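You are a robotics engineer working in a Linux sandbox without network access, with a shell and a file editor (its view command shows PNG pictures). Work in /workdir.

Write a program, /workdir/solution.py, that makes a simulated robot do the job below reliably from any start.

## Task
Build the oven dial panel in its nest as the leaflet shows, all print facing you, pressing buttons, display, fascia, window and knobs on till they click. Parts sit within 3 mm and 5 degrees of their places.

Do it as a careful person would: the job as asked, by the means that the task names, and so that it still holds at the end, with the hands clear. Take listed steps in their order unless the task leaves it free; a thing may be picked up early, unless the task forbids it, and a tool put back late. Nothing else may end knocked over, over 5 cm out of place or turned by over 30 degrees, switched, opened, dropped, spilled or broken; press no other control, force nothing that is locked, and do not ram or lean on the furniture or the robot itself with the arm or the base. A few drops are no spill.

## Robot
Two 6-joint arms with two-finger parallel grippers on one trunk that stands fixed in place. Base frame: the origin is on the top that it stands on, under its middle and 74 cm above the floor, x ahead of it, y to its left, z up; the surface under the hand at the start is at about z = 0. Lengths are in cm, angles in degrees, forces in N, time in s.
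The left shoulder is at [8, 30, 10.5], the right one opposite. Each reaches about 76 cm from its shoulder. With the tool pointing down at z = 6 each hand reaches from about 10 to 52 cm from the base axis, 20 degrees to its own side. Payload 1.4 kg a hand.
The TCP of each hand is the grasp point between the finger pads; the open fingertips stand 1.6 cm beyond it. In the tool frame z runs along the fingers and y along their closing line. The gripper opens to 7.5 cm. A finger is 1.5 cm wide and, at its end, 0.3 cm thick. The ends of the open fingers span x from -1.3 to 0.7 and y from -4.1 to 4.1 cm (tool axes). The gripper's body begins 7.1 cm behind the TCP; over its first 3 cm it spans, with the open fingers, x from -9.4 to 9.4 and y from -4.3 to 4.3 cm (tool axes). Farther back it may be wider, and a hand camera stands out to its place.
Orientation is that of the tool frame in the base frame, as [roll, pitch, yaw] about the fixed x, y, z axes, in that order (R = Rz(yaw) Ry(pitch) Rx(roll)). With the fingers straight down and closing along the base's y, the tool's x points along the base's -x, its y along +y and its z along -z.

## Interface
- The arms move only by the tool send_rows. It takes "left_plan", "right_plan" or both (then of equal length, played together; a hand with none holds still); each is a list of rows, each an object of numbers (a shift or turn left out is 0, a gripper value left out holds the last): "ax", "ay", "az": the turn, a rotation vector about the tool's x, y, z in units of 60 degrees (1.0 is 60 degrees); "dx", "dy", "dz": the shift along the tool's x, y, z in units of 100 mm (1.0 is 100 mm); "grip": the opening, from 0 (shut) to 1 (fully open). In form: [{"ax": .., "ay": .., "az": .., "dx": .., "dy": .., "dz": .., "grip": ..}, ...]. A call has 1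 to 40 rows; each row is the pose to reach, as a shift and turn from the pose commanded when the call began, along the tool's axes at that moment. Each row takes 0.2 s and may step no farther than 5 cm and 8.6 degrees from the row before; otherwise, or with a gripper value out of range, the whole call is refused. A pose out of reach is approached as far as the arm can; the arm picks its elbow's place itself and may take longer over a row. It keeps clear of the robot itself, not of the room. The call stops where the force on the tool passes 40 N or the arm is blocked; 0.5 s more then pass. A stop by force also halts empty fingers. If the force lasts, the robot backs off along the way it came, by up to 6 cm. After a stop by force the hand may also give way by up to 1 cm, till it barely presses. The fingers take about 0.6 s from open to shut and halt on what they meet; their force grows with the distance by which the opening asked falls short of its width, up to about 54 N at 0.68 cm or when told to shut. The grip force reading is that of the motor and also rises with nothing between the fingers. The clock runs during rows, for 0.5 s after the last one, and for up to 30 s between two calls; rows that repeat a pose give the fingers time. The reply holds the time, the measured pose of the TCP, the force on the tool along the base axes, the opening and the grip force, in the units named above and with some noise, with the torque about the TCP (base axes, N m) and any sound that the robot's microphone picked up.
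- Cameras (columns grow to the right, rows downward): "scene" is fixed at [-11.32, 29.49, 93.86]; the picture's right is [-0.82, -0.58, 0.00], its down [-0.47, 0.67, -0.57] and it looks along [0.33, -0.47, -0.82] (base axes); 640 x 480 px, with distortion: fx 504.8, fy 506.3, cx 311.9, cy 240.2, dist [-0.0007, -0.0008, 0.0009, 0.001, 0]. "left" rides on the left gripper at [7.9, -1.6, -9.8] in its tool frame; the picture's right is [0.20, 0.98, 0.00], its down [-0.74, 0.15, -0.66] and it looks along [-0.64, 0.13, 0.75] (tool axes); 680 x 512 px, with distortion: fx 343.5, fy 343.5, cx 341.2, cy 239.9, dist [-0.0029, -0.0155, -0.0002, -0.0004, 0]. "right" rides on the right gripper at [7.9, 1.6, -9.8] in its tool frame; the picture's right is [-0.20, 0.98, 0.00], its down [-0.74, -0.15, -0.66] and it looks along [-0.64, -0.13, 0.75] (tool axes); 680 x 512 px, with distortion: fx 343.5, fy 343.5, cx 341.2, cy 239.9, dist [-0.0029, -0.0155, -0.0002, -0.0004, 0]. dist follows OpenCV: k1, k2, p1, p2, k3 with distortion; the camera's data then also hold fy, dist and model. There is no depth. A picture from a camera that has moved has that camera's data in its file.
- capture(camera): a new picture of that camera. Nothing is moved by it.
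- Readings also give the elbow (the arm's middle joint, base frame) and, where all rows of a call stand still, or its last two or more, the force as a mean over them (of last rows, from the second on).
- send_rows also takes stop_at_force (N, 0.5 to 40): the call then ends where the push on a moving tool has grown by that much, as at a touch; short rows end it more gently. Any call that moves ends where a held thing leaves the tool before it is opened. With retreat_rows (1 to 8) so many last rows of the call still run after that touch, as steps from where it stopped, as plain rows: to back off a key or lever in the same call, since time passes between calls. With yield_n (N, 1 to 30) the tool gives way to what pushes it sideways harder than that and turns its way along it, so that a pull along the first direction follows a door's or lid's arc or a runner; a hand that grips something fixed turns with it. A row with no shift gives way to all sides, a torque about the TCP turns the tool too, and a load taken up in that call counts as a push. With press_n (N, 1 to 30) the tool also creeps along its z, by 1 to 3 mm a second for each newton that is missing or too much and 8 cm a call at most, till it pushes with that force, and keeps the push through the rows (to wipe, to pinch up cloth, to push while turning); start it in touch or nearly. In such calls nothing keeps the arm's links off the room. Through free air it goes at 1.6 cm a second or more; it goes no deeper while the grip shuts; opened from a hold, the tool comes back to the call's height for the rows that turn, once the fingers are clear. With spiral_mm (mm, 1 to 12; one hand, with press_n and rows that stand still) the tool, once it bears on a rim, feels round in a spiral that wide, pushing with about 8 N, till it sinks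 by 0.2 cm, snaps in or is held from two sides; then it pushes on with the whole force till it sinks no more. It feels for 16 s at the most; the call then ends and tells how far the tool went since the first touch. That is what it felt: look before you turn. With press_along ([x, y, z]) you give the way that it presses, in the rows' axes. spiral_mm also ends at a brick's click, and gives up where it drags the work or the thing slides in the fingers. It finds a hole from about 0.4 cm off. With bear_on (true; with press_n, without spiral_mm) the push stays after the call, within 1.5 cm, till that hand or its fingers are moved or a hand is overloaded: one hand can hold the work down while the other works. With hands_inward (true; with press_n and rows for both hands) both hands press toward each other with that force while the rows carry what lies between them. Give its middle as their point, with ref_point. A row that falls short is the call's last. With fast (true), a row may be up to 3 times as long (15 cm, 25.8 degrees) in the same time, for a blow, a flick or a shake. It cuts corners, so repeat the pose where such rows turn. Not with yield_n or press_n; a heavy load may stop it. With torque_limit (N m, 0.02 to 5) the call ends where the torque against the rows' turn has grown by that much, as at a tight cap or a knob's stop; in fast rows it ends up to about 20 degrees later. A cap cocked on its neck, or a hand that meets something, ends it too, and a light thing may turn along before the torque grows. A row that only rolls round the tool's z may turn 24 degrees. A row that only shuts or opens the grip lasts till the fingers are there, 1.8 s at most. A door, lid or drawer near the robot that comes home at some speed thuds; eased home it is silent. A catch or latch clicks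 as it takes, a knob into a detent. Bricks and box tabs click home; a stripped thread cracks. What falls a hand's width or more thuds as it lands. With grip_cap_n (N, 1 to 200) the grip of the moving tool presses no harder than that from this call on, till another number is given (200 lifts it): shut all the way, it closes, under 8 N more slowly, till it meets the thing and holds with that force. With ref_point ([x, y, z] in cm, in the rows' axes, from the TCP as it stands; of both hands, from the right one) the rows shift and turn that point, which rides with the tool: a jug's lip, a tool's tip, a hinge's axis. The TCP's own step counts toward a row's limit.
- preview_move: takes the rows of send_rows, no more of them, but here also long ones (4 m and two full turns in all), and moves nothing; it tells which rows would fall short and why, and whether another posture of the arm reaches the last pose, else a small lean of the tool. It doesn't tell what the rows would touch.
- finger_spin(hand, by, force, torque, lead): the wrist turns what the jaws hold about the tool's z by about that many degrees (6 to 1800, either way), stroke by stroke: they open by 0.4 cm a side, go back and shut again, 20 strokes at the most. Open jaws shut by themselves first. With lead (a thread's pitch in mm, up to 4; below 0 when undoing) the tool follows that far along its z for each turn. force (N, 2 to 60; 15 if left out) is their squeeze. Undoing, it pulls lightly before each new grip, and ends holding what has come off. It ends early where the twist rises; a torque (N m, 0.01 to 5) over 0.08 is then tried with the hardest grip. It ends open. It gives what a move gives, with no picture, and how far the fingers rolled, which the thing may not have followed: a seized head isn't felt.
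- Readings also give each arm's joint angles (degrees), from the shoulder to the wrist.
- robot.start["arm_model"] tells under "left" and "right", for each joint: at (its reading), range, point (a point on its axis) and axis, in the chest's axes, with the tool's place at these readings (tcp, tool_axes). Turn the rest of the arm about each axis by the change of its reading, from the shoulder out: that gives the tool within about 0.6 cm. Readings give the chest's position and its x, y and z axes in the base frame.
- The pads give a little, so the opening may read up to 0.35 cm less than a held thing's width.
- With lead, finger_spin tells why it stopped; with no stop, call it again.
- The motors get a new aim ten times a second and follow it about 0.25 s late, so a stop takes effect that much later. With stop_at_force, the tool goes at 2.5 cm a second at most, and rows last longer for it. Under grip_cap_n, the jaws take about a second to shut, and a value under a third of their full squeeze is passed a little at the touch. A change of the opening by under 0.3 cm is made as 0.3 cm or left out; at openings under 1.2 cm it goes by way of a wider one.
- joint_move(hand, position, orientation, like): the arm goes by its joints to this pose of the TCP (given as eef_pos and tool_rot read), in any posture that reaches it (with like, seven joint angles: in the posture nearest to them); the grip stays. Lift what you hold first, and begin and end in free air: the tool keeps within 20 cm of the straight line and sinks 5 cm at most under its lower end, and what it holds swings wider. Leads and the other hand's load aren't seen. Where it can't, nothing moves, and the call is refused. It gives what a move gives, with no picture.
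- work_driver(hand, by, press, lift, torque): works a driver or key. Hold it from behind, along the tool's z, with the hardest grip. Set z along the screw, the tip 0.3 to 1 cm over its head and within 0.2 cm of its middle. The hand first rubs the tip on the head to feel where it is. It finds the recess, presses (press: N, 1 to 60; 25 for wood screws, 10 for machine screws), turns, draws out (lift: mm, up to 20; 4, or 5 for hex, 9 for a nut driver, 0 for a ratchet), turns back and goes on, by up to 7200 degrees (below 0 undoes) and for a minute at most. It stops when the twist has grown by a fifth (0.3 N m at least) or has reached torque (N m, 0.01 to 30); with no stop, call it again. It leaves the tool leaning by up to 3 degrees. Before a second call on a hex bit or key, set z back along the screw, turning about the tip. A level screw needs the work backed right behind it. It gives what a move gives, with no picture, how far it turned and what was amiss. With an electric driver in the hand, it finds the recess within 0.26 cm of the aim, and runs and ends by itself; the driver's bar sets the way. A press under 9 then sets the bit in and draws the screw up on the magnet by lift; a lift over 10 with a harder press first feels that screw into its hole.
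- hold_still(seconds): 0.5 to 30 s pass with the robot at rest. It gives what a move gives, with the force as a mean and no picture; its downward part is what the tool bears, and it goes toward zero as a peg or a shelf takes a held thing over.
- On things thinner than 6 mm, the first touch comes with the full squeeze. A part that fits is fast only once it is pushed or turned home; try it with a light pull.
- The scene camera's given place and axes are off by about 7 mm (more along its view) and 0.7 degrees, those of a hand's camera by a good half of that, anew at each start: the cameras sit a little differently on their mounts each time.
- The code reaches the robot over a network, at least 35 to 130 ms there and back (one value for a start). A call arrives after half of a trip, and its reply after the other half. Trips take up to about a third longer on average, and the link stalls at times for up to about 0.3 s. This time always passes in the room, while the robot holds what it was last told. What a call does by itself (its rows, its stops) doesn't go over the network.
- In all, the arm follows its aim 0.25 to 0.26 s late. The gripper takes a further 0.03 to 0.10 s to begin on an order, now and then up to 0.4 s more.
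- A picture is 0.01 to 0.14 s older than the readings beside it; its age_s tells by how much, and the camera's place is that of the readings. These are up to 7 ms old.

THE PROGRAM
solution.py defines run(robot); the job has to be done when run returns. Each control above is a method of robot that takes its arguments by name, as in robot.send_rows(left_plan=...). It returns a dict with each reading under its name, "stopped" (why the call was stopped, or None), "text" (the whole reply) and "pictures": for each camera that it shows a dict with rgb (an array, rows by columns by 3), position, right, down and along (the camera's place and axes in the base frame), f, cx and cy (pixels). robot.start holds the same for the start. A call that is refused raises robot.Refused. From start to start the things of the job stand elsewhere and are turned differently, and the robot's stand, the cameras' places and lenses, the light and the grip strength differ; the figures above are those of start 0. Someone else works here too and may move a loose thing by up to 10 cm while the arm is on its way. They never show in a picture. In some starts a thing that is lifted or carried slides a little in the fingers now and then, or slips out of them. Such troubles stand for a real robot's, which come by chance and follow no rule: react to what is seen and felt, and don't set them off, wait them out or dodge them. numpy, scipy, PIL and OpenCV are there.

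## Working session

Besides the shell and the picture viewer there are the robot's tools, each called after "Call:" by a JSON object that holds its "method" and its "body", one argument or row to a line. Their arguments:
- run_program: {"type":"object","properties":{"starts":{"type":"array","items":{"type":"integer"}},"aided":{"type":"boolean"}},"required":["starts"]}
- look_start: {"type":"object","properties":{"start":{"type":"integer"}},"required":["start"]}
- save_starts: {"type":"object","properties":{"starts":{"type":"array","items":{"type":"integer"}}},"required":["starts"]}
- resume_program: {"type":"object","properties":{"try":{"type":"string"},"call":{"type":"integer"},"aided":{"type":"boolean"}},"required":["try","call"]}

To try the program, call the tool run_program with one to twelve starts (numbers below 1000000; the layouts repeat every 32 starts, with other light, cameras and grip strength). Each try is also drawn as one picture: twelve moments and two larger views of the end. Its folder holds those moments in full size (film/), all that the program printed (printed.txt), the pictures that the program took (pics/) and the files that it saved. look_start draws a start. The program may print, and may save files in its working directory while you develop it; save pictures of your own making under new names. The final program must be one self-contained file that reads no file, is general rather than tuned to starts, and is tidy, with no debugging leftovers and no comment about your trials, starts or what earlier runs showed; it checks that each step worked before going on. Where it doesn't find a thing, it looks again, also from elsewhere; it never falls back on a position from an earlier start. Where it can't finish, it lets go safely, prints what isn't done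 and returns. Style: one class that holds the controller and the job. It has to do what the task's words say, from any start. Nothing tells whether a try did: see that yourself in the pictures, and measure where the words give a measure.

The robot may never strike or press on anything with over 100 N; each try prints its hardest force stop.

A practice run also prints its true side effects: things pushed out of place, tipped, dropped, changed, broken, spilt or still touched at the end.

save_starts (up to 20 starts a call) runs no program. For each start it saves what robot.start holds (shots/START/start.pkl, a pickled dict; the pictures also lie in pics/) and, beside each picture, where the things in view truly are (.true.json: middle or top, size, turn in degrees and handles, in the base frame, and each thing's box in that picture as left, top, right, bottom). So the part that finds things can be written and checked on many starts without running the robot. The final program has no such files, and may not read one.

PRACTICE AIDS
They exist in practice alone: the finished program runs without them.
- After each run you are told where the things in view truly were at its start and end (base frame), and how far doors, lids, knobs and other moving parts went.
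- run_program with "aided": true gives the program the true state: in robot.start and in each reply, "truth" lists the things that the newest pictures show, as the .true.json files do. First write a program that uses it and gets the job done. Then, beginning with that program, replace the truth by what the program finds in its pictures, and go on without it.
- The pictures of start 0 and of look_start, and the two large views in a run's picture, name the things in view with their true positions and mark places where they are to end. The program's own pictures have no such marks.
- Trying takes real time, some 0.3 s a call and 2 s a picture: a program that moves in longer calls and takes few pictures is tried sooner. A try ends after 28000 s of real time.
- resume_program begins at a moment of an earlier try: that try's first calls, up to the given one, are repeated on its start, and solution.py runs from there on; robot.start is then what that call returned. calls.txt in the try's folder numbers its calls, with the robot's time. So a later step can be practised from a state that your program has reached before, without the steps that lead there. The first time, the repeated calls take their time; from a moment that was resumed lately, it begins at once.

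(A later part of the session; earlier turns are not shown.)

```bash
cd /workdir; cat src/e_map.py
```

```text
# ---------------------------------------------------------------- the controller and the job

HANDS = ("left", "right")
HOME = np.array([0.0, 25.0, 75.0, 80.0, 0.0, 0.0])
OFFSETS = spread(0.8, 0.8, 1.4, 2.8, 1.6, 2.5)
DRIFT = spread(0.2, 0.3, 0.3, 0.5, 0.35, 0.3)
BACKLASH = np.array([0.19, 0.0, 0.0, 0.1, 0.07, 0.0])  # between a joint's reading and its link
PLAY = np.array([0.29, 0.1, 0.52, 0.44, 0.39, 0.37])  # by which friction holds a joint short of its command
STIFFNESS = np.radians([80.0, 80.0, 80.0, 10.0, 10.0, 10.0])  # N m a degree
TIPS = np.array([0.0, 0.0, 1.2])
SWEEPS = (((8, 72, 85, -26, 90), (-55, -25, 5, 35, 65)), ((8, 72, 85, 26, -90), (-85, -60, -35, -10, 15, 40)),
          ((10, 65, 85, 0, 0), (-80, -55, -30, -5, 20, 45, 70)))
SEARCH = ((0, 0), (0, 0), (0.14, 0), (-0.14, 0), (0, 0.12), (0, -0.12), (0.28, 0), (-0.28, 0),
          *product((0.17, -0.17), repeat=2))
RUBS = [min(1, i / 10, (33 - i) / 4) * np.array([5.5 * np.cos(i * np.pi / 4), 5.5 * np.sin(i * np.pi / 4),
                                                 0.32 * np.sin(i * 0.55)]) for i in range(1, 33)]
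ROW_KEYS, ROW_UNITS = ("dx", "dy", "dz", "ax", "ay", "az"), (10, 10, 10, 60, 60, 60)
NEARBY = (6, 8, 12, 20, 20, 25)  # postures that differ by less are likely to meet the same obstacle
FIXTURES = [*block(circle(-2, 0, 17, 8), 0, 90, ANY, show="").solids,
            *(block(circle(*at[:2], 12, 8), 0, 16, ANY, show="").solids[0] for at in SHOULDER.values()),
            *(bulk(*at[:2], 8, 21, 0, 0.6).solids[0] for at in SHOULDER.values())]
HAND_BODY = [*bulk(-4.15, 0, 10.5, 9.2, -18, -6.6).solids, *bulk(5, 0, 10, 8, -13, -8.3).solids]
WRIST_POINTS = [*product((4, 9.8), (-3, 3), (-10.4, -4.4)), *product((-3.5, 3.5), (-3.5, 3.5), (3,))]
FOREARM_POINTS = [(x, y, z) for x in (5, 11, 17) for y in (-3, 3) for z in (3, 9)]
LOW_THINGS = bulk(0, 0, 400, 400, -9, 2.0).solids  # what may lie anywhere on the table


def sag(q):
    """By how much the arm's weight bends it at the shoulder, more than at home."""
    return np.array([0, 0.65 * (np.sin(np.radians(q[1])) - np.sin(np.radians(HOME[1]))), 0, 0, 0, 0])


def cheapest(options):
    return min(filter(None, options), key=lambda option: option.cost, default=None)


class Hitch(Exception):
    """Something didn't go as planned."""


class PanelBuilder:
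    """Finds the parts, keeps track of them and of the arms' true places, and builds the panel.

    One Kalman filter holds the pose of each thing and the errors of each arm's readings: offsets of
    the joints, a drift of them that changes with the posture, and a shift of the whole arm.
    """

    def __init__(self, robot):
        self.robot, self.reply = robot, robot.start
        self.things = [Record(name=name, kind=kind, shape=kind.shape, pose=None, seat=None, last=None, moves=0)
                       for name, kind in KINDS.items() for _ in range(kind.count)]
        for i, thing in enumerate(self.things):
            thing.slot = slice(30 + 6 * i, 36 + 6 * i)
        self.named = {thing.name: thing for thing in self.things}
        self.nest, self.board = self.named["nest"], self.named["board"]
        self.nest.seat = np.eye(4)
        self.steps, self.snapped, self.refuted = list(STEPS), False, []
        self.doubt = np.zeros((self.things[-1].slot.stop,) * 2)
        self.arms = [self.make_arm(hand, 15 * i) for i, hand in enumerate(HANDS)]

    def make_arm(self, hand, first):
        aim, picture = read_tool(self.reply, hand), self.reply["pictures"][hand]
        q, mount = joints_for(hand, aim), inverse(aim) @ read_camera(picture)
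        arm = Record(hand=hand, aim=aim, command=q, joints=q, links=q, seen_at=q, slack=np.zeros((2, 6)),
                     given_mount=mount, mount=mount, gains=make_view(picture).gains, errors=np.zeros(15),
                     slot=slice(first, first + 15), drift=slice(first + 6, first + 12),
                     opening=self.reply[hand + "_gripper_width"], grip=1.0, held=None, parked=True, adrift=False,
                     leaning=False, barred=[])
        # The errors nearly cancel at the tool's home.
        mix = np.eye(15)
        mix[12:, :6] = -(adjoint(shift(*-tool_pose(hand, HOME)[:3, 3])) @ joint_twists(joint_frames(hand, HOME)))[:3]
        self.doubt[arm.slot, arm.slot] = mix @ block_diag(OFFSETS, DRIFT, spread(0.4, 0.4, 0.4)) @ mix.T
        arm.surprise = mix @ block_diag(OFFSETS / 8, DRIFT, spread(0.3, 0.3, 0.3)) @ mix.T
        return arm

    @staticmethod
    def mishap(thing, what):
        """A hitch after which a part may lie anyhow."""
        thing.kind = FALLEN[thing.name]
        return Hitch(what % thing.name)

    # ------------------------------------------------------------ knowing where things are

    def known(self, *but):
        return [thing for thing in self.things if thing.pose is not None and all(thing is not other for other in but)]

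    def loose(self, *but):
        return [thing for thing in self.known(*but) if thing.kind.grips and thing.seat is None]

    @staticmethod
    def frames(arm, links):
        """The true frames of the joints and the tool at these readings."""
        base, true = shift(*arm.errors[12:]), links + sag(links) + arm.errors[:6] + arm.errors[6:12]
        return [base @ frame for frame in joint_frames(arm.hand, true)]

    def tool(self, arm, links=None):
        return self.frames(arm, arm.links if links is None else links)[-1]

    @staticmethod
    def links_for(arm, pose, margin=3.0):
        """The readings at which the tool truly has this pose, or None if it is out of reach."""
        true = joints_for(arm.hand, shift(*-arm.errors[12:]) @ pose)
        q = true - arm.errors[:6] - arm.errors[6:12]
        q -= sag(q - sag(q))
        within = (np.minimum(q, true) > JOINT_LOW + margin) & (q < JOINT_HIGH - margin)
        return q if within.all() else None

    def camera(self, shot):
        return self.tool(shot.arm, shot.links) @ shot.arm.mount

    @staticmethod
    def make_shot(arm, picture):
        joints = joints_for(arm.hand, read_camera(picture) @ inverse(arm.given_mount))
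        view = make_view(picture, arm.gains)
        arm.gains = view.gains
        cover_gripper(view, arm.hand, arm.mount, arm.opening)
        return Record(arm=arm, view=view, links=np.clip(arm.links, joints - BACKLASH, joints + BACKLASH))

    @staticmethod
    def find_mount(arm, picture):
        """Measures where the camera truly sits, from the outline of the open fingers."""
        guess = inverse(arm.given_mount)
        lever = adjoint(arm.given_mount)
        result = fit_widely(make_view(picture, arm.gains), finger_shape(arm.opening), guess,
                            lever @ spread(0.22, 0.22, 0.42, 0.3, 0.3, 0.3) @ lever.T)
        if result.share > 0.25:
            arm.mount = inverse(result.pose)
        arm.mount_share = result.share  # DEV

    def attend(self, shot):
        """Lets the arm's drift change with the posture of this shot."""
        arm = shot.arm
        keep = np.exp(-np.linalg.norm(shot.links - arm.seen_at) / 40)
        arm.seen_at = shot.links
        arm.errors[6:12] *= keep
        self.doubt[arm.drift] *= keep
        self.doubt[:, arm.drift] *= keep
        self.doubt[arm.drift, arm.drift] += (1 - keep ** 2) * DRIFT

    def relation(self, arm, links, thing):
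        """How the filter's errors move a thing relative to the hand, in the thing's frame."""
        slope = np.zeros((6, len(self.doubt)))
        slope[:, thing.slot] = np.eye(6)
        twists = joint_twists(self.frames(arm, links))
        slope[:, arm.slot] = -np.hstack([twists, twists, np.eye(6, 3)])
        return adjoint(inverse(thing.pose)) @ slope

    def expect(self, shot, thing):
        slope = self.relation(shot.arm, shot.links, thing)
        doubt = slope @ self.doubt @ slope.T + spread(0.015, 0.015, 0.03, 0.2, 0.1, 0.05)
        return Record(pose=inverse(self.camera(shot)) @ thing.pose, slope=slope, doubt=doubt)

    def learn(self, expected, result):
        """Updates the filter with a fit. The samples of a fit err together, so they count for less."""
        prior, information = np.linalg.inv(expected.doubt), result.information / 4
        pull = (prior + result.information) @ to_twist(inverse(expected.pose) @ result.pose) / 4
        after = np.linalg.inv(prior + information)
        gain = self.doubt @ expected.slope.T @ prior
        step = gain @ after @ pull
        self.doubt -= gain @ (expected.doubt - after) @ gain.T
        self.doubt = (self.doubt + self.doubt.T) / 2
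        for arm in self.arms:
            arm.errors += step[arm.slot]
        for thing in self.known():
            thing.pose = thing.pose @ to_pose(adjoint(inverse(thing.pose)) @ step[thing.slot])

    def put(self, thing, pose, doubt, base=None):
        """Starts a thing's record afresh; its doubt is counted from its base, if it has one."""
        self.doubt[thing.slot] = self.doubt[base.slot] if base else 0
        self.doubt[:, thing.slot] = self.doubt[:, base.slot] if base else 0
        thing.pose = pose
        self.loosen(thing, doubt)

    def loosen(self, thing, doubt):
        self.doubt[thing.slot, thing.slot] += adjoint(thing.pose) @ doubt @ adjoint(thing.pose).T

    def view_for(self, shot, thing):
        """A shot's view less the loose parts that may hide a thing."""
        view, eye = shot.view, inverse(self.camera(shot))
        for other in self.loose(thing):
            if thing.name in GROUND + other.kind.lies_on or thing.seat is not None:
                view = blanked(view, other.kind, eye @ other.pose)
        return view

    def measure(self, shot, thing):
        """Fits a thing where it is expected. True if it is there, False if not, None if it can't be seen."""
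        arm, view, expected = shot.arm, self.view_for(shot, thing), self.expect(shot, thing)
        result = fit_well(view, thing.shape, expected.pose, expected.doubt)
        if thing is self.nest and 0 < result.share < 0.6:  # the filter may be too sure of the arm
            slope = expected.slope[:, arm.slot]
            other = fit_well(view, thing.shape, expected.pose, expected.doubt + slope @ arm.surprise @ slope.T)
            if other.share > 0.5 and other.count > max(1.3 * result.count, 150):
                self.doubt[arm.slot, arm.slot] += arm.surprise
                expected, result = self.expect(shot, thing), other
                self.surprised(shot, other)  # DEV
        thing.result = result  # DEV
        if result.samples < 25:
            return None
        if result.share < (0.28 if thing.kind.round else 0.42):
            return False
        self.learn(expected, result)
        return True

    @staticmethod
    def lookalikes(kind, anyhow):
        """Turns that leave a thing's outline much as it is; if it may lie anyhow, also those that upset it."""
        turns = [np.eye(4)]
        for upset in kind.upsets if anyhow else ():
            rolls = kind.round and abs(upset[2, 2]) < 0.5
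            turns += [turn(Z, yaw) @ shift(*-upset[:3, 3]) @ upset for yaw in range(0, 360, 30 if rolls else 360)]
        middle, yaws = shift(z=kind.low / 2), (0, 180) if kind.keyed else (0,)
        return [middle @ turned @ inverse(middle) @ turn(Z, yaw) for turned, yaw in product(turns, yaws)]

    def seek(self, shot, thing, pose, wide, effort, anyhow=False):
        """Fits a thing within about `wide` of a pose, whichever way round. The filter stays as it is."""
        kind, view, camera, tasks = thing.kind, self.view_for(shot, thing), self.camera(shot), []
        for turned, leans in product(self.lookalikes(kind, anyhow), sorted({kind.leans, KINDS[thing.name].leans})):
            trial = Record(pose=pose @ turned, slot=thing.slot)
            slope = self.relation(shot.arm, shot.links, trial)[:, :30]
            slope[:2] = 0
            up = np.append(unit((camera - trial.pose)[:3, 3]) @ trial.pose[:3, :3] if kind.fallen else Z, np.zeros(3))
            lever = adjoint(inverse(trial.pose) @ shift(*trial.pose[:3, 3]) @ turn(Z, yaw_of(trial.pose)))
            yaw = 0.1 if kind.round and abs(trial.pose[2, 2]) > 0.5 else 4.0 if kind.length > 10 else 10.0
            doubt = (lever @ spread(wide * (1.5 if kind.length > 10 else 1.0), wide, 0.01, *leans, yaw) @ lever.T
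                     + np.outer(up, up) * kind.raised[1] ** 2 + slope @ self.doubt[:30, :30] @ slope.T)
            task = view, thing.shape, inverse(camera) @ trial.pose, doubt
            fits = [fit_widely(view, thing.shape, task[2] @ turn(X, lean), task[3])
                    for lean in ((0, -22, 22) if thing.name == "display" else (0,))]
            tasks.append((*task, max(fits, key=lambda f: f.merit)))

        def appeal(result):
            found = camera @ result.pose
            if kind.fallen:  # with its print out of view, it is taken to point the way it was thought to
                return result.merit * (1 + 0.05 * found[:3, 0] @ pose[:3, 0])
            slant = 0.6 * (thing.name == "display")  # its pins make it lean toward its lower edge
            return result.merit * (1 + slant * min(0, found[2, 1]))

        tasks.sort(key=lambda task: -appeal(task[-1]))
        return max((polish(*task, effort) for task in tasks[:4]), key=appeal)

    def ground(self, x, y):
        """The height of what a part would stand on at this place."""
        heights = np.arange(0.025, 6, 0.05)
        solids = self.obstacles(self.named["leaflet"], *self.loose()).solids
        inside = distances(np.column_stack([np.tile([x, y], (len(heights), 1)), heights]), solids) < 0
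        return heights[inside].max(initial=-0.025) + 0.025

    def accept(self, shot, thing, result):
        """Enters a fit as the thing's new place: flat on the ground if that fits as well."""
        kind, pose = thing.kind, self.camera(shot) @ result.pose
        level, stance = settled(kind, pose)
        lever, yaw = adjoint(inverse(stance)), 0.1 if kind.round and abs(stance[2, 2]) > 0.5 else 40
        flat = self.ground(*level[:2, 3]) if kind.length < 10 else 0.0, 0.03, np.divide(kind.leans, 15)
        askew = kind.fallen and not kind.round and sorted(apply(pose, box_corners(kind))[:, 2])[3] > flat[0] + 0.8
        lies = [flat] if kind.flat and not askew else []
        if kind.lies_on:
            lies.append((*kind.raised, kind.leans))
        for height, rise, leans in lies:
            self.put(thing, shift(z=height) @ level @ stance, lever @ spread(20, 20, rise, *leans, yaw) @ lever.T)
            expected = self.expect(shot, thing)
            task = self.view_for(shot, thing), thing.shape, expected.pose, expected.doubt
            again = polish(*task, fit(*task, (6, 4, 3), result.pose), 50)
            if again.merit > (0.4 if kind.round else 0.72) * result.merit:
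                break
        self.learn(expected, again)

    def spots(self, shots, kind):
        """The likeliest places of a kind of thing by its colours: not on known things, but those it may lie on."""
        found = []
        for shot in shots:
            free, eye = np.ones_like(shot.view.free), inverse(self.camera(shot))
            for other in self.known():
                corners = np.maximum(apply(other.pose, box_corners(other.kind)), [-999, -999, 0])
                cover(shot.view, free, apply(eye, corners), 0, 2 * (other.name in kind.lies_on))
            found += [(*one, shot) for one in spot(shot.view, self.camera(shot), kind, free * shot.view.free)]
        return sorted(found, key=lambda one: -one[0])[:12]

    def trust(self, thing, pose):
        """Less for each time that a thing turned out not to be at this place."""
        return 0.4 ** sum(name == thing.name and np.hypot(*(at - pose[:2, 3])) < 1.5 for name, at in self.refuted)

    def likenesses(self, thing, shots, wary):
        """Ranked fits of a thing in single shots. If wary, one from afar has to be good to be sure."""
        kind, finds = thing.kind, []
        for looks in [kind, altered(kind, **kind.askew)] if kind.askew else [kind]:
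            for colour, pose, shot in self.spots(shots, looks):
                far, trust = np.linalg.norm((self.camera(shot) - pose)[:3, 3]) > 27, self.trust(thing, pose)
                faint = kind.length > 10 or thing.name == "knob" and not far
                bar = (0.12 if faint else 0.17) * (1.7 if wary and far else 1.0)
                if all(colour * trust * 0.8 / bar > other.rank for other in finds):
                    result = self.seek(shot, thing, pose, 0.3 + kind.length / 20, 30 if far else 100, kind.fallen)
                    at = apply(self.camera(shot), result.pose[:3, 3])
                    new = all(np.hypot(*(other.pose[:3, 3] - at)[:2]) > 0.9 for other in self.loose()
                              if other.name == thing.name)
                    score = new * colour * result.share ** 2 / bar
                    finds.append(Record(sure=score > 1 and not (far and kind.fallen), rank=score * trust, shot=shot,
                                        result=result, at=pose[:3, 3]))
                    finds[-1].colour, finds[-1].share = colour, result.share  # DEV
        return finds

    def agreements(self, thing, shots):
        """Fits of a long part that has fallen, ranked by how well all the shots bear them out."""
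        finds, loose = [], np.linalg.inv(spread(2, 2, 2, 15, 15, 15))
        views = [self.view_for(shot, thing) for shot in shots]
        for _, pose, shot in self.spots(shots, thing.kind)[:9]:
            result = self.seek(shot, thing, pose, 1.6, 30, True)
            for _ in range(2):
                pose = self.camera(shot) @ result.pose
                doubt = np.linalg.inv(result.information / 4 + loose) + spread(0.3, 0.3, 0.3, 1, 1, 1)
                fits = [fit(view, thing.shape, inverse(self.camera(other)) @ pose, doubt, (8, 5, 3))
                        for view, other in zip(views, shots)]
                result, shot = max(zip(fits, shots), key=lambda pair: pair[0].merit)
            count, samples, merit = np.sum([(one.count, one.samples, one.merit) for one in fits], 0)
            finds.append(Record(sure=count > 0.45 * samples, rank=merit * self.trust(thing, pose), shot=shot,
                                result=result, at=pose[:3, 3]))
            finds[-1].colour, finds[-1].share = merit / 100, count / max(samples, 1)  # DEV
        return finds

    def find(self, thing, shots, wary=False):
        """Searches shots for a thing whose place is unknown, and returns hints of where it may be."""
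        jointly = thing.kind.fallen and thing.kind.length > 10
        finds = self.agreements(thing, shots) if jointly else self.likenesses(thing, shots, wary)
        finds.sort(key=lambda find: -find.rank)
        thing.best = Record(colour=finds[0].colour, share=finds[0].share) if finds else Record(colour=0, share=0)  # DEV
        self.finds = finds  # DEV
        if finds and finds[0].sure:
            self.attend(finds[0].shot)
            self.accept(finds[0].shot, thing, finds[0].result)
            for shot in shots:
                if shot is not finds[0].shot:
                    self.attend(shot)
                    self.measure(shot, thing)
        return [find.at for i, find in enumerate(finds)
                if all(np.linalg.norm(find.at - other.at) > 5 for other in finds[:i])]

    def find_leaflet(self, thing, shots):
        """Searches for the leaflet by its lower part: paper inside its edges, the table outside."""
        kind, lean = thing.kind, turn(X, 60)
        rim = [((x, 0), (0, -1)) for x in np.linspace(-17, 17, 12)]
        rim += [((side * kind.length / 2, y), (side, 0)) for side in (-1, 1) for y in (1, 3, 5, 7)]
        offsets = np.array([-2.2, -1.2, -0.4, 0.4, 1.2, 2.2])
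        points = np.array([(*(np.array(at) + offset * np.array(out)), 0) for at, out in rim for offset in offsets])
        points = np.maximum(apply(lean, points), [-999, -999, 0])
        poses = np.array([shift(x, y) @ turn(Z, yaw) for x in np.arange(14, 32) + self.nest.pose[0, 3] - 4
                          for y in np.arange(-15, 15.1, 1.2) + self.nest.pose[1, 3] for yaw in range(-108, -71, 3)])
        points, scores = points @ poses[:, :3, :3].transpose(0, 2, 1) + poses[:, None, :3, 3], 0
        for shot in shots:
            tones = tone(shot.view.rgb)
            paper = np.float32((likeness(tones, kind.colours) - likeness(tones, [TABLE])) * shot.view.free)
            seen = sample(paper, project(shot.view, apply(inverse(self.camera(shot)), points)))
            scores = scores - seen @ np.sign(np.tile(offsets, len(rim)))
        thing.best = Record(colour=scores.max() / 100, share=0)  # DEV
        if scores.max() > 20:
            self.put(thing, poses[scores.argmax()] @ lean @ shift(y=kind.width / 2), np.zeros((6, 6)))
```

```bash
cd /workdir; cat src/f_move.py; grep -n -v "stage\|settle" runs/025_start85/log.txt | cut -c1-200 | head -90; ls runs/025_start85
```

```text
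    # ------------------------------------------------------------ moving

    def note(self, arm, reply):
        arm.joints = joints_for(arm.hand, read_tool(reply, arm.hand))
        arm.links = np.clip(arm.links, arm.joints - BACKLASH, arm.joints + BACKLASH)
        arm.opening = reply[arm.hand + "_gripper_width"]
        self.reply = reply
        self.snapped |= any(line.startswith("heard") and ("snap" in line or "click" in line)
                            for line in reply["text"].splitlines())

    def send(self, arm, rows, opening=None, may_stop=False):
        """Plays a list of joint commands, in calls that each turn the tool by less than half a turn."""
        if opening is not None:
            arm.grip = float(np.clip(opening / 7.5, 0, 1))
        while rows:
            twists = [to_twist(inverse(arm.aim) @ tool_pose(arm.hand, q)) for q in rows[:40]]
            twists = list(takewhile(lambda twist: np.linalg.norm(twist[3:]) < 150, twists))
            batch, rows = rows[:len(twists)], rows[len(twists):]
            plan = [dict(zip(ROW_KEYS, (twist / ROW_UNITS).tolist()), grip=arm.grip) for twist in twists]
            reply = self.robot.send_rows(**{arm.hand + "_plan": plan})
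            for q in batch:
                arm.links = np.clip(arm.links, q - 1.0, q + 1.0)
            self.note(arm, reply)
            stop = reply["stopped"] or next((key for key in reply if "out of reach" in key), None)
            arm.command = arm.joints if stop else batch[-1]
            arm.aim = tool_pose(arm.hand, arm.command)
            for either in self.arms:
                either.adrift |= bool(stop)
            if arm.held and (arm.opening < arm.held.squeezed - 0.45 or "left the tool" in str(stop)):
                thing, arm.held = arm.held, None
                thing.last = apply(self.tool(arm), thing.grasp[:3, 3]) * [1, 1, 0]
                raise self.mishap(thing, "the %s slipped out of the fingers")
            leant, arm.leaning = arm.leaning, "leant on" in reply["text"]
            if stop and may_stop:
                return
            if stop or arm.leaning and not leant:
                arm.barred.append(batch[-1])
                raise Hitch("the arm met something: %s" % (stop or "it leant on it"))

    @staticmethod
    def along(postures):
        """Joint commands from the first posture through the others, in steps that a row may take."""
        rows = []
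        for start, goal in zip(postures, postures[1:]):
            move = goal - start
            way = np.abs(move) @ [0.9, 0.9, 0.8, 0.42, 0.3, 0.08]
            angle = np.abs([move[0], move[1:4].sum(), move[4], move[5]]).sum()
            rows += list(np.linspace(start, goal, int(max(way / 4.0, angle / 8.0)) + 2)[1:])
        return rows

    @staticmethod
    def lead(arm, way):
        """By how much commands have to run ahead for the joints to move this way."""
        radius = np.hypot(*(joint_frames(arm.hand, arm.joints)[3][:2, 3] - SHOULDER[arm.hand][:2]))
        play = PLAY + BACKLASH + np.array([0, 0.0165 * radius, 0, 0, 0, 0]) + np.where(way > 0, *arm.slack)
        return np.sign(way) * play

    def resync(self, arm):
        """After a stop each hand's commanded pose is known only roughly; a move by joints sets it exactly."""
        reply = self.robot.joint_move(hand=arm.hand, position=arm.aim[:3, 3].tolist(),
                                      orientation=Rotation.from_matrix(arm.aim[:3, :3]).as_euler("xyz", True).tolist(),
                                      like=self.reply[arm.hand + "_joint angles"])
        self.note(arm, reply)
        arm.adrift = False

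    def steer(self, arm, path, moving):
        """Moves some joints along a path. One that falls short gets more lead next time, one that overshoots less."""
        move = path[-1] - arm.links
        rows = [np.where(moving, links + self.lead(arm, move), arm.joints) for links in path]
        self.send(arm, self.along([arm.command, *rows, rows[-1]]))
        short = moving * np.sign(move) * (path[-1] + np.sign(move) * BACKLASH - arm.joints)
        arm.slack = np.clip(arm.slack + np.array([move > 0, move < 0]) * np.clip(0.6 * short, -0.2, 0.3), -0.4, 0.8)

    def glide(self, arm, goal, step=0.6):
        """Moves the tool along a straight line."""
        start = self.tool(arm)
        twist = to_twist(inverse(start) @ goal)
        count = int(max(np.linalg.norm(twist[:3]) / step, np.linalg.norm(twist[3:]) / 4)) + 1
        path = [self.links_for(arm, start @ to_pose(twist * (i + 1) / count), -1.0) for i in range(count)]
        if any(links is None for links in path):
            raise Hitch("a straight move is out of reach")
        self.steer(arm, path, abs(path[-1] - arm.links) > 0.1)

    def settle(self, arm, goal, point, half_length, tolerance):
        """Brings a point of the tool to its place by small moves of as few joints as will do; returns their number."""
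        weights = np.array([1, 1, 0.5, 0.04, 0.04, max(0.02, np.radians(half_length))])
        for moves in range(8):
            frames = self.frames(arm, arm.links)
            at = apply(frames[-1], point)
            error = weights * np.append(apply(goal, point) - at, to_twist(goal @ inverse(frames[-1]))[3:])
            if np.linalg.norm(error) < tolerance:
                break
            slope, options = weights[:, None] * (adjoint(shift(*-at)) @ joint_twists(frames)), []
            for moving in map(np.array, list(product((False, True), repeat=6))[1:]):
                move = np.linalg.lstsq(slope * moving, error, rcond=1e-6)[0]
                left = np.sum((slope @ move - error) ** 2) + np.sum((0.09 * slope * moving) ** 2)
                options.append((left, move, moving))
            _, move, moving = min(options, key=lambda option: option[0])
            self.steer(arm, [arm.links + move], moving)
        return moves

    def push(self, arm, goal, point, force, rubs=()):
        """Commands a pose of the tool, and beyond it as far as gives a downward force at a point of the tool.

        Each of the `rubs` adds a force along x and y and a torque (N m) about z, for one row.
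        """
        links = self.posture(arm, goal)
        frames = self.frames(arm, links)
        slope = adjoint(shift(*-apply(frames[-1], point))) @ joint_twists(frames)
        loads = np.array([(x, y, -force, 0, 0, torque) for x, y, torque in ((0, 0, 0), *rubs, (0, 0, 0))])
        beyond = np.hstack([np.degrees(loads[:, :3] / 100), loads[:, 3:]]) @ slope / STIFFNESS
        commands = [links + some + self.lead(arm, some) * np.minimum(abs(some), 1) for some in beyond]
        self.send(arm, self.along([*np.linspace(arm.command, commands[0], 4), *commands[1:], commands[-1]]),
                  may_stop=True)

    def ease(self, arm):
        """Takes the push off. What remains of it bends the arm a little."""
        self.send(arm, self.along([*np.linspace(arm.command, arm.joints, 4), arm.joints]))
        self.send(arm, [arm.joints] * 2)
        self.doubt[arm.drift, arm.drift] += DRIFT / 3

    def set_fingers(self, arm, opening):
        self.send(arm, [arm.command] * 4, opening)

    @staticmethod
    def hand_points(opening):
        """Points on the outside of the gripper and its camera, in the tool's frame."""
        finger = np.array([[0.33, 0.03, 1.6], [0.33, 0.2, 1.55], [-0.75, 0.03, 1.2], [-0.75, 0.25, 1.2],
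                           [0.7, 0.03, 1.35], [0.7, 0.38, 0.95], [0.7, 0.55, 0], [-1.3, 0.3, 0.6], [-1.9, 0.03, -0.1],
                           [-1.9, 0.4, -0.1], [0.7, 0.76, -1.25], [-3, 0.3, -1.25], [0.7, 1.6, -3.2], [-4.1, 0.3, -2.5],
                           [-5.15, 0.3, -3.7], [-6.6, 0.3, -5.2], [0.7, 2.4, -5.2], [-8, 2.4, -6.6], [-3, 2.4, -6.6]])
        finger[:, 1] += opening / 2
        body = [*product((-9.4, -4, 1), (-4.6, 0, 4.6), (-7.1,)), *product((6.5, 9.5), (-4, 4), (-8.3,)),
                *product((11,), (-4, 4), (-10.1,)), *product((-9.4, -1), (-3, 3), (-13, -18))]
        return np.vstack([finger, finger * [1, -1, 1], body])

    def arm_points(self, arm, links, points):
        """Where points of the tool, and those of the wrist and the forearm, are in a posture."""
        frames = self.frames(arm, links)
        return np.vstack([apply(frames[-1], points), apply(frames[3], WRIST_POINTS), apply(frames[2], FOREARM_POINTS)])

    @staticmethod
    def outline_points(kind):
        """Points round the foot of a thing, in its own frame."""
        if kind.round:
            return np.column_stack([circle(0, 0, kind.width, 8), np.full(8, kind.low)])
        xs = np.linspace(-kind.length / 2, kind.length / 2, int(kind.length / 2) + 2)
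        return np.array(list(product(xs, (-kind.width / 2, 0, kind.width / 2), (kind.low,))))

    def obstacles(self, *but):
        """The solids that are in the way, and points round the foot and the top of each thing."""
        solids, rims = list(FIXTURES), [-99 * Z]
        for thing in self.known(*but):
            foot = self.outline_points(thing.kind)
            solids += moved(plain(thing.kind.body), thing.pose).solids
            rims += [apply(thing.pose, rim) for rim in (foot, foot + (thing.kind.high - thing.kind.low) * Z)]
        return Record(solids=solids, rims=np.vstack(rims))

    @staticmethod
    def body_room(tool, obstacles):
        """The least distance of the gripper's body from the things, of which thin ones may pass between its points."""
        return distances(apply(inverse(tool), obstacles.rims), HAND_BODY).min()

    def clearance(self, arm, links, points, obstacles):
        """The least distance of the arm, with these points of its tool, from the table and the obstacles."""
        points, body = self.arm_points(arm, links, points), self.body_room(self.tool(arm, links), obstacles)
        return min(distances(points, obstacles.solids).min(), points[:, 2].min(), body)

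    @staticmethod
    def elbow_room(arm, tool):
        """How much nearer the hand may come to either shoulder before the robot holds it off."""
        gaps = []
        for hand, shoulder in SHOULDER.items():
            point, radius, top = ((0, 0, -8), 12.6, 16) if hand == arm.hand else ((-4.4, 0, -10), 17.0, 45)
            x, y, z = apply(tool, point) - [*shoulder[:2], top]
            gaps.append(np.linalg.norm([x, y, max(z, 0)]) - radius)
        return min(gaps)

    def raised(self, arm, links, height, up=Z):
        """A posture with the tool higher, and drawn in where that is out of reach."""
        pose = self.tool(arm, links)
        inward = unit(np.append(SHOULDER[arm.hand][:2] - pose[:2, 3], 0))
        options = (self.links_for(arm, shift(*(height * (up + back * inward))) @ pose, 0.0)
                   for back in (0, 0.25, 0.5, 1, 2))
        return next((option for option in options if option is not None), links)

    def rise(self, arm, height):
        up = Z if arm.held else upward(self.tool(arm))
        self.glide(arm, self.tool(arm, self.raised(arm, arm.links, height, up)))

    def routes(self, arm, start, goal, clear):
        """Postures to pass on the way from one to another: direct, higher, and then by ever wider detours."""
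        yield []
        for height in (1.5, 3, 5, 7):
            yield [self.raised(arm, start, height), self.raised(arm, goal, height)]
        chance = np.random.default_rng(0)
        low, high = np.maximum(JOINT_LOW + 3, [-180, -30, 25, -90, -90, -180]), np.minimum(JOINT_HIGH - 3, 140)
        for width in np.linspace(0.2, 1.5, 400):
            up, down = (self.raised(arm, q, chance.uniform(1, 7)) for q in (start, goal))
            shares = np.sort(chance.uniform(0, 1, (chance.integers(1, 3), 1)), 0)
            noise = width * (chance.normal(0, 1, (len(shares), 6)) * [10, 20, 20, 12, 12, 40] - [0, 20, 0, 0, 0, 0])
            noise[:, 3] -= noise[:, 1] + noise[:, 2]
            vias = np.clip(up + shares * (down - up) + noise, low, high)
            if all(map(clear, vias)):
                yield [up, *vias, down]

    def travel(self, arm, goal, opening=None):
        """Goes to a posture by the first route that keeps clear of everything."""
        for other in self.arms:
            if other is not arm and not other.parked:
                self.park(other)
        if arm.adrift:
            self.resync(arm)
        points = self.hand_points(arm.opening if opening is None else max(opening, arm.opening))
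        if arm.held:
            load = np.vstack([self.outline_points(arm.held.kind), box_corners(arm.held.kind)])
            points = np.vstack([points, apply(arm.held.grasp, load)])
        obstacles, start, best = self.obstacles(), arm.command, (-np.inf, None)
        obstacles.solids += LOW_THINGS
        ends = np.array([self.tool(arm, q)[:3, 3] for q in (start, goal)])
        tight = np.array([self.clearance(arm, q, points, obstacles) for q in (start, goal)])
        for route in self.routes(arm, start, goal, lambda q: self.clearance(arm, q, points, obstacles) > 3):
            rows = self.along([start, *np.repeat([*route, goal], 2, 0)])
            poses = np.array([self.tool(arm, q) for q in rows])
            needed = np.minimum(3, (tight - 0.4 + np.linalg.norm(poses[:, None, :3, 3] - ends, axis=2) / 5).min(1))
            spare = min(self.clearance(arm, q, points, obstacles) - gap for q, gap in zip(rows, needed))
            room = [self.elbow_room(arm, pose) for pose in poses]
            spare = min(spare, min(room) - min(0, room[0], room[-1]) + 0.5)
            best = max(best, (spare, rows), key=lambda option: option[0])
            if spare > 0:
                break
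        if best[0] < -1.5:
            raise Hitch("no clear route")
        arm.parked, arm.slack = False, arm.slack / 2
        self.spare = best[0]  # DEV
        self.send(arm, best[1] + [goal], opening)

    def park(self, arm):
        side = 1 if arm.hand == "left" else -1
        others = [other for other in self.arms if other is not arm]
        was, others[0].parked = others[0].parked, True
        self.travel(arm, np.array([40.0 * side, -10, 88, 85, 0, 0]))
        arm.parked, others[0].parked = True, was
1:      TEXT ['stopped in row 37 (right hand): the held thing left the tool; the commanded pose is now the measured one'] call 431
2:      TEXT ['stopped in row 37 (right hand): the held thing left the tool; the commanded pose is now the measured one'] call 431
3:SURVEY call 431 shot 0
4:    resync [-0.04  0.   -0.   -0.    0.01  0.03]
5:    resync [-0.02  0.   -0.    0.    0.    0.02]
6:  leaflet 51.9,-25.7,-87 c141 s0; tray 18.1,-58.9,95 c80 s82; rest 40.7,8.5,-88 c85 s91; fascia 37.3,-38.7,-109 c32 s88; window 44.7,4.2,92 c82 s88; knob 21.5,-68.6,0 c61 s70; knob 21.4,-64.2,-0 c64
7:STEP fascia [0.  0.  4.1] call 488 clock 906.0 real 149 cpu 23
8:  take fascia [ 37.28 -38.71  -0.01] right tilt 0 w 0.2 ONTO cost 0.2 q [ -7.  12. 113.  56.   1.  79.] call 488
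9:      #23 nest s0.80 n414 True moved [ 0.07 -0.17 -0.   -0.35 -0.1   0.06]
10:      #23 board s0.71 n557 True moved [-0.03 -0.    0.09  0.42  0.15  0.01]
11:      #23 accept fascia s0.80 n167 [ 37.28 -38.69  -0.02] yaw -109.0 lean 179.2 FALLEN
12:      #24 nest s0.79 n400 True moved [ 0.03 -0.07 -0.05 -0.16 -0.07 -0.05]
13:      #24 board s0.72 n553 True moved [ 0.   -0.    0.08  0.3   0.1  -0.03]
14:      #24 fascia s0.81 n158 True moved [-0.01  0.    0.11 -1.37 -0.07  0.02]
17:    taken: w 0.17 off [-0.07  0.    0.03  0.   -0.37 -0.  ]
18:  set down at [ 41.88 -57.58   2.88] 120 lean 97 q [-63.  62.  60.  80.  83.  22.]
19:      #25 held fascia s0.77 n144 | s0.79 n147 vs taken [-0.09  0.04  0.03 -1.74 -0.14 -0.15] w 0.17
22:    lower: left -0.08 [ 0.03  0.03 -0.08] [0.18 0.39 0.08] F [0.3, -3.6, -0.6]
23:    eased [32.16 13.37 -2.13] F [-0.7, -5.1, -0.5]
24:      #26 accept fascia s0.83 n154 [ 41.53 -57.84   2.87] yaw -59.8 lean 91.1 FALLEN
25:STEP fascia [0.  0.  4.1] call 507 clock 953.6 real 213 cpu 36
26:  take fascia [ 41.53 -57.84   2.87] right tilt 0 w 3.3 ONTO cost 0.1 q [-39.  41.  63.  77.  -0. -20.] call 507
27:      last seek s0.35 n85
28:HITCH the fascia isn't where it was call 510 shot 28 in build>advance>take>examine
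29:SURVEY call 510 shot 28
30:  leaflet 51.9,-25.7,-87 c141 s0; tray 18.2,-58.9,95 c79 s83; rest 40.7,8.5,-88 c86 s91; fascia 38.2,-50.1,133 c53 s92; window 44.7,4.2,92 c80 s92; knob 21.4,-64.1,-0 c64 s69; knob 21.6,-68.6,-0 c6
31:STEP fascia [0.  0.  4.1] call 564 clock 1103.3 real 401 cpu 72
32:  take fascia [ 38.17 -50.06   0.03] right tilt 0 w 0.2 ONTO cost 0.0 q [-30.  39.  72.  70.   1. -16.] call 564
33:      #51 accept fascia s0.69 n100 [ 36.95 -45.66   2.9 ] yaw -46.7 lean 90.0 FALLEN
34:    REPLAN
35:STEP fascia [0.  0.  4.1] call 566 clock 1119.1 real 423 cpu 82
36:  take fascia [ 36.95 -45.66   2.9 ] right tilt 0 w 3.3 ONTO cost 0.0 q [-32.  27.  86.  68.   1. -14.] call 566
37:      #52 accept fascia s0.73 n140 [ 36.68 -44.97   2.95] yaw 133.3 lean 88.5 FALLEN
38:    REPLAN
39:STEP fascia [0.  0.  4.1] call 568 clock 1129.6 real 439 cpu 89
40:  take fascia [ 36.68 -44.97   2.95] right tilt 0 w 3.3 ONTO cost 0.0 q [-32.  25.  88.  67.   3. -14.] call 568
41:      #53 nest s0.30 n1 None moved [ 0.01  0.   -0.01  0.01 -0.01 -0.  ]
42:      #53 accept fascia s0.74 n139 [ 36.45 -44.86   2.98] yaw 133.4 lean 87.6 FALLEN
43:      #54 fascia s0.67 n119 True moved [ 0.17  0.06  0.07  0.68 -0.26  0.65]
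46:HITCH the fingers missed the fascia call 575 shot 55 in build>advance>take
47:SURVEY call 575 shot 55
48:  leaflet 51.9,-25.7,-87 c141 s0; tray 18.1,-58.8,95 c80 s84; rest 40.8,8.5,-88 c85 s91; fascia 38.2,-50.1,133 c52 s91; window 44.8,4.1,92 c80 s89; knob 21.4,-64.1,-0 c63 s72; knob 21.8,-68.7,-0 c7
49:STEP fascia [0.  0.  4.1] call 632 clock 1288.6 real 622 cpu 129
50:  take fascia [ 38.18 -50.06   0.03] right tilt 0 w 0.2 ONTO cost 0.0 q [-30.  39.  71.  71.   1. -16.] call 632
51:      #79 accept fascia s0.70 n102 [ 37.07 -45.82   1.36] yaw 134.3 lean 93.4 FALLEN
52:    REPLAN
53:STEP fascia [0.  0.  4.1] call 634 clock 1304.2 real 641 cpu 138
54:  take fascia [ 37.07 -45.82   1.36] right tilt 0 w 3.3 ONTO cost 0.1 q [-29.  21.  97.  56.  -4. -16.] call 634
55:      #80 accept fascia s0.71 n140 [ 35.69 -43.79   2.91] yaw -47.0 lean 89.9 FALLEN
56:    REPLAN
57:STEP fascia [0.  0.  4.1] call 636 clock 1314.9 real 657 cpu 145
58:  take fascia [ 35.69 -43.79   2.91] right tilt 0 w 3.3 ONTO cost 0.0 q [-30.  22.  93.  65.   1. -16.] call 636
59:      #81 nest s0.73 n11 None moved [-0.04 -0.3   0.01 -0.54  0.11  0.03]
60:      #81 accept fascia s0.75 n136 [ 33.91 -46.84   2.89] yaw -46.9 lean 90.3 FALLEN
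61:    REPLAN
62:STEP fascia [0.  0.  4.1] call 638 clock 1323.7 real 672 cpu 152
63:  take fascia [ 33.91 -46.84   2.89] right tilt 0 w 3.3 ONTO cost 0.0 q [-28.  14. 103.  63.   2. -18.] call 638
64:      #82 nest s0.73 n50 True moved [-0.01 -0.39  0.   -0.62  0.04  0.01]
65:      #82 board s0.87 n10 None moved [ 0.02 -0.01  0.01  0.02  0.   -0.03]
66:      #82 accept fascia s0.69 n159 [ 36.74 -44.48   2.96] yaw -46.9 lean 88.0 FALLEN
67:    REPLAN
68:STEP fascia [0.  0.  4.1] call 640 clock 1333.6 real 690 cpu 161
69:  take fascia [ 36.74 -44.48   2.96] right tilt 0 w 3.3 ONTO cost 0.0 q [-31.  24.  89.  67.   3. -15.] call 640
70:      #83 accept fascia s0.74 n143 [ 34.36 -47.11   2.9 ] yaw 133.0 lean 90.1 FALLEN
71:    REPLAN
72:STEP fascia [0.  0.  4.1] call 642 clock 1344.7 real 707 cpu 168
73:  take fascia [ 34.36 -47.11   2.9 ] right tilt 0 w 3.3 ONTO cost 0.0 q [-31.  25.  88.  67.   1. -15.] call 642
74:      #84 accept fascia s0.72 n141 [ 36.65 -44.87   2.95] yaw -46.8 lean 88.5 FALLEN
75:    REPLAN
76:STEP fascia [0.  0.  4.1] call 644 clock 1353.1 real 724 cpu 176
77:  take fascia [ 36.65 -44.87   2.95] right tilt 0 w 3.3 ONTO cost 0.0 q [-32.  25.  88.  67.   3. -15.] call 644
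78:      #85 nest s0.30 n1 None moved [ 0.01 -0.   -0.01 -0.   -0.01 -0.  ]
79:      #85 accept fascia s0.75 n135 [ 36.69 -44.83   2.92] yaw 133.1 lean 89.5 FALLEN
80:    REPLAN
81:END calls 648 real 754 cpu 184
calls.txt
ctl.pkl
film
film.png
log.txt
pics
printed.txt
rec.pkl
solution.py
state488.pkl
state507.pkl
state564.pkl
state566.pkl
state568.pkl
state632.pkl
state634.pkl
state636.pkl
state638.pkl
state640.pkl
state642.pkl
state644.pkl
```

```bash
cd /workdir; for r in 025 026 027; do echo == $r; head -3 runs/${r}_start85/calls.txt | cut -c1-200; sed -n 428,434p runs/${r}_start85/calls.txt | cut -c1-150; wc -l runs/${r}_start85/calls.txt; done; grep -v "stage\|settle" runs/027_start85/log.txt | cut -c1-220 | head -30; sed -n 500,512p runs/025_start85/calls.txt | cut -c1-150
```

```text
== 025
1 5.9 s send_rows
2 6.1 s capture
3 8.5 s send_rows
428 748.2 s send_rows
429 749.8 s send_rows
430 751.7 s send_rows
431 751.8 s capture
432 760.6 s send_rows
433 761.9 s send_rows
434 762.0 s capture
659 runs/025_start85/calls.txt
== 026
1 5.9 s send_rows
2 6.1 s capture
3 8.5 s send_rows
428 748.2 s send_rows
429 749.8 s send_rows
430 751.7 s send_rows
431 751.8 s capture
432 760.6 s send_rows
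433 761.9 s send_rows
434 762.0 s capture
668 runs/026_start85/calls.txt
== 027
1 5.9 s send_rows
2 6.1 s capture
3 8.5 s send_rows
428 748.2 s send_rows
429 749.8 s send_rows
430 751.7 s send_rows
431 751.8 s capture
432 760.6 s send_rows
433 761.9 s send_rows
434 762.0 s capture
550 runs/027_start85/calls.txt
SURVEY call 431 shot 0
    resync [-0.07  0.01 -0.   -0.    0.02  0.07]
    resync [-0.05 -0.38  0.15 -0.1  -0.01 -0.12]
  leaflet 51.9,-25.7,-87 c141 s0; tray 18.2,-58.8,95 c77 s82; rest 40.7,8.5,-88 c86 s91; fascia 26.5,-31.9,-99 c2788 s75; window 44.7,4.2,92 c81 s89; knob 21.4,-64.1,-0 c63 s69; knob 21.9,-68.6,-0 c72 s77
STEP fascia [0.  0.  4.1] call 490 clock 909.0 real 257 cpu 108
  take fascia [ 26.52 -31.93   6.39] right tilt 0 w 5.8  cost 1.3 q [  0. -29. 142.  48.   8.  79.] call 490
      #23 nest s0.81 n83 True moved [ 0.09 -0.05  0.15  0.2  -0.31  0.22]
      #23 board s0.67 n99 True moved [-0.06 -0.01  0.03  0.01  0.03 -0.13]
      #23 accept fascia s0.86 n379 [ 26.63 -31.84   6.33] yaw -98.9 lean 20.4 FALLEN
      #24 nest s0.55 n58 True moved [ 0.05 -0.1  -0.09 -0.03 -0.16  0.11]
      #24 board s0.61 n137 True moved [-0.01  0.01  0.05  0.02  0.08 -0.18]
      #24 fascia s0.87 n401 True moved [ 0.02 -0.    0.05  0.07 -0.03  0.01]
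    taken: w 5.75 off [-0.03  0.    0.09 -0.   -0.1   0.  ]
  set down at [19.47 -1.4   3.3 ] -120 lean 0 q [ 63.  21. 100.  59.   1.  -2.]
      #25 held fascia s0.82 n346 | s0.82 n346 vs taken [-0.   -0.01 -0.01  0.2   0.02 -0.22] w 5.75
      #25 nest s0.78 n108 True moved [-0.08 -0.29 -0.06 -0.64  0.25 -0.07]
      #25 board s0.02 n0 None moved [ 0. -0.  0. -0.  0.  0.]
    lower: left 0.08 [-0.03 -0.07  0.08] [-0.07  0.08  0.08] F [0.4, 0.3, 2.7]
    eased [-23.95  -9.06  -1.51] F [0.6, -0.3, -0.2]
      #26 nest s0.78 n106 True moved [-0.04 -0.1   0.07 -0.34  0.11  0.01]
      #26 accept fascia s0.78 n366 [19.48 -1.5   3.3 ] yaw -120.0 lean 0.0 
STEP fascia [0.  0.  4.1] call 508 clock 979.2 real 342 cpu 115
  take fascia [19.48 -1.5   3.3 ] right tilt 0 w 5.8  cost 0.0 q [ 63.  22. 100.  59.   2.  -3.] call 508
      #27 nest s0.78 n107 True moved [-0.   -0.03  0.01 -0.17 -0.01  0.  ]
      #27 accept fascia s0.78 n369 [19.48 -1.5   3.3 ] yaw -120.0 lean 0.0 
      #28 nest s0.75 n88 True moved [-0.   -0.05 -0.02 -0.25 -0.02  0.03]
      #28 fascia s0.76 n361 True moved [ 0.   -0.   -0.   -0.02 -0.03 -0.03]
    taken: w 5.75 off [ 0.   -0.    0.04 -0.   -0.1   0.  ]
  seat fascia q [ 21.  -3. 125.  58.   2.  70.] call 518
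      #29 held fascia s0.71 n300 | s0.71 n300 vs taken [-0.05 -0.01  0.01 -0.1  -0.1  -0.12] w 5.75
500 917.8 s send_rows
501 918.0 s capture
502 924.4 s send_rows
503 924.5 s capture
504 926.1 s send_rows
505 927.2 s send_rows
506 928.8 s send_rows
507 931.5 s send_rows
508 940.6 s send_rows
509 943.8 s send_rows
510 944.0 s capture
511 945.9 s send_rows
512 947.0 s send_rows
```

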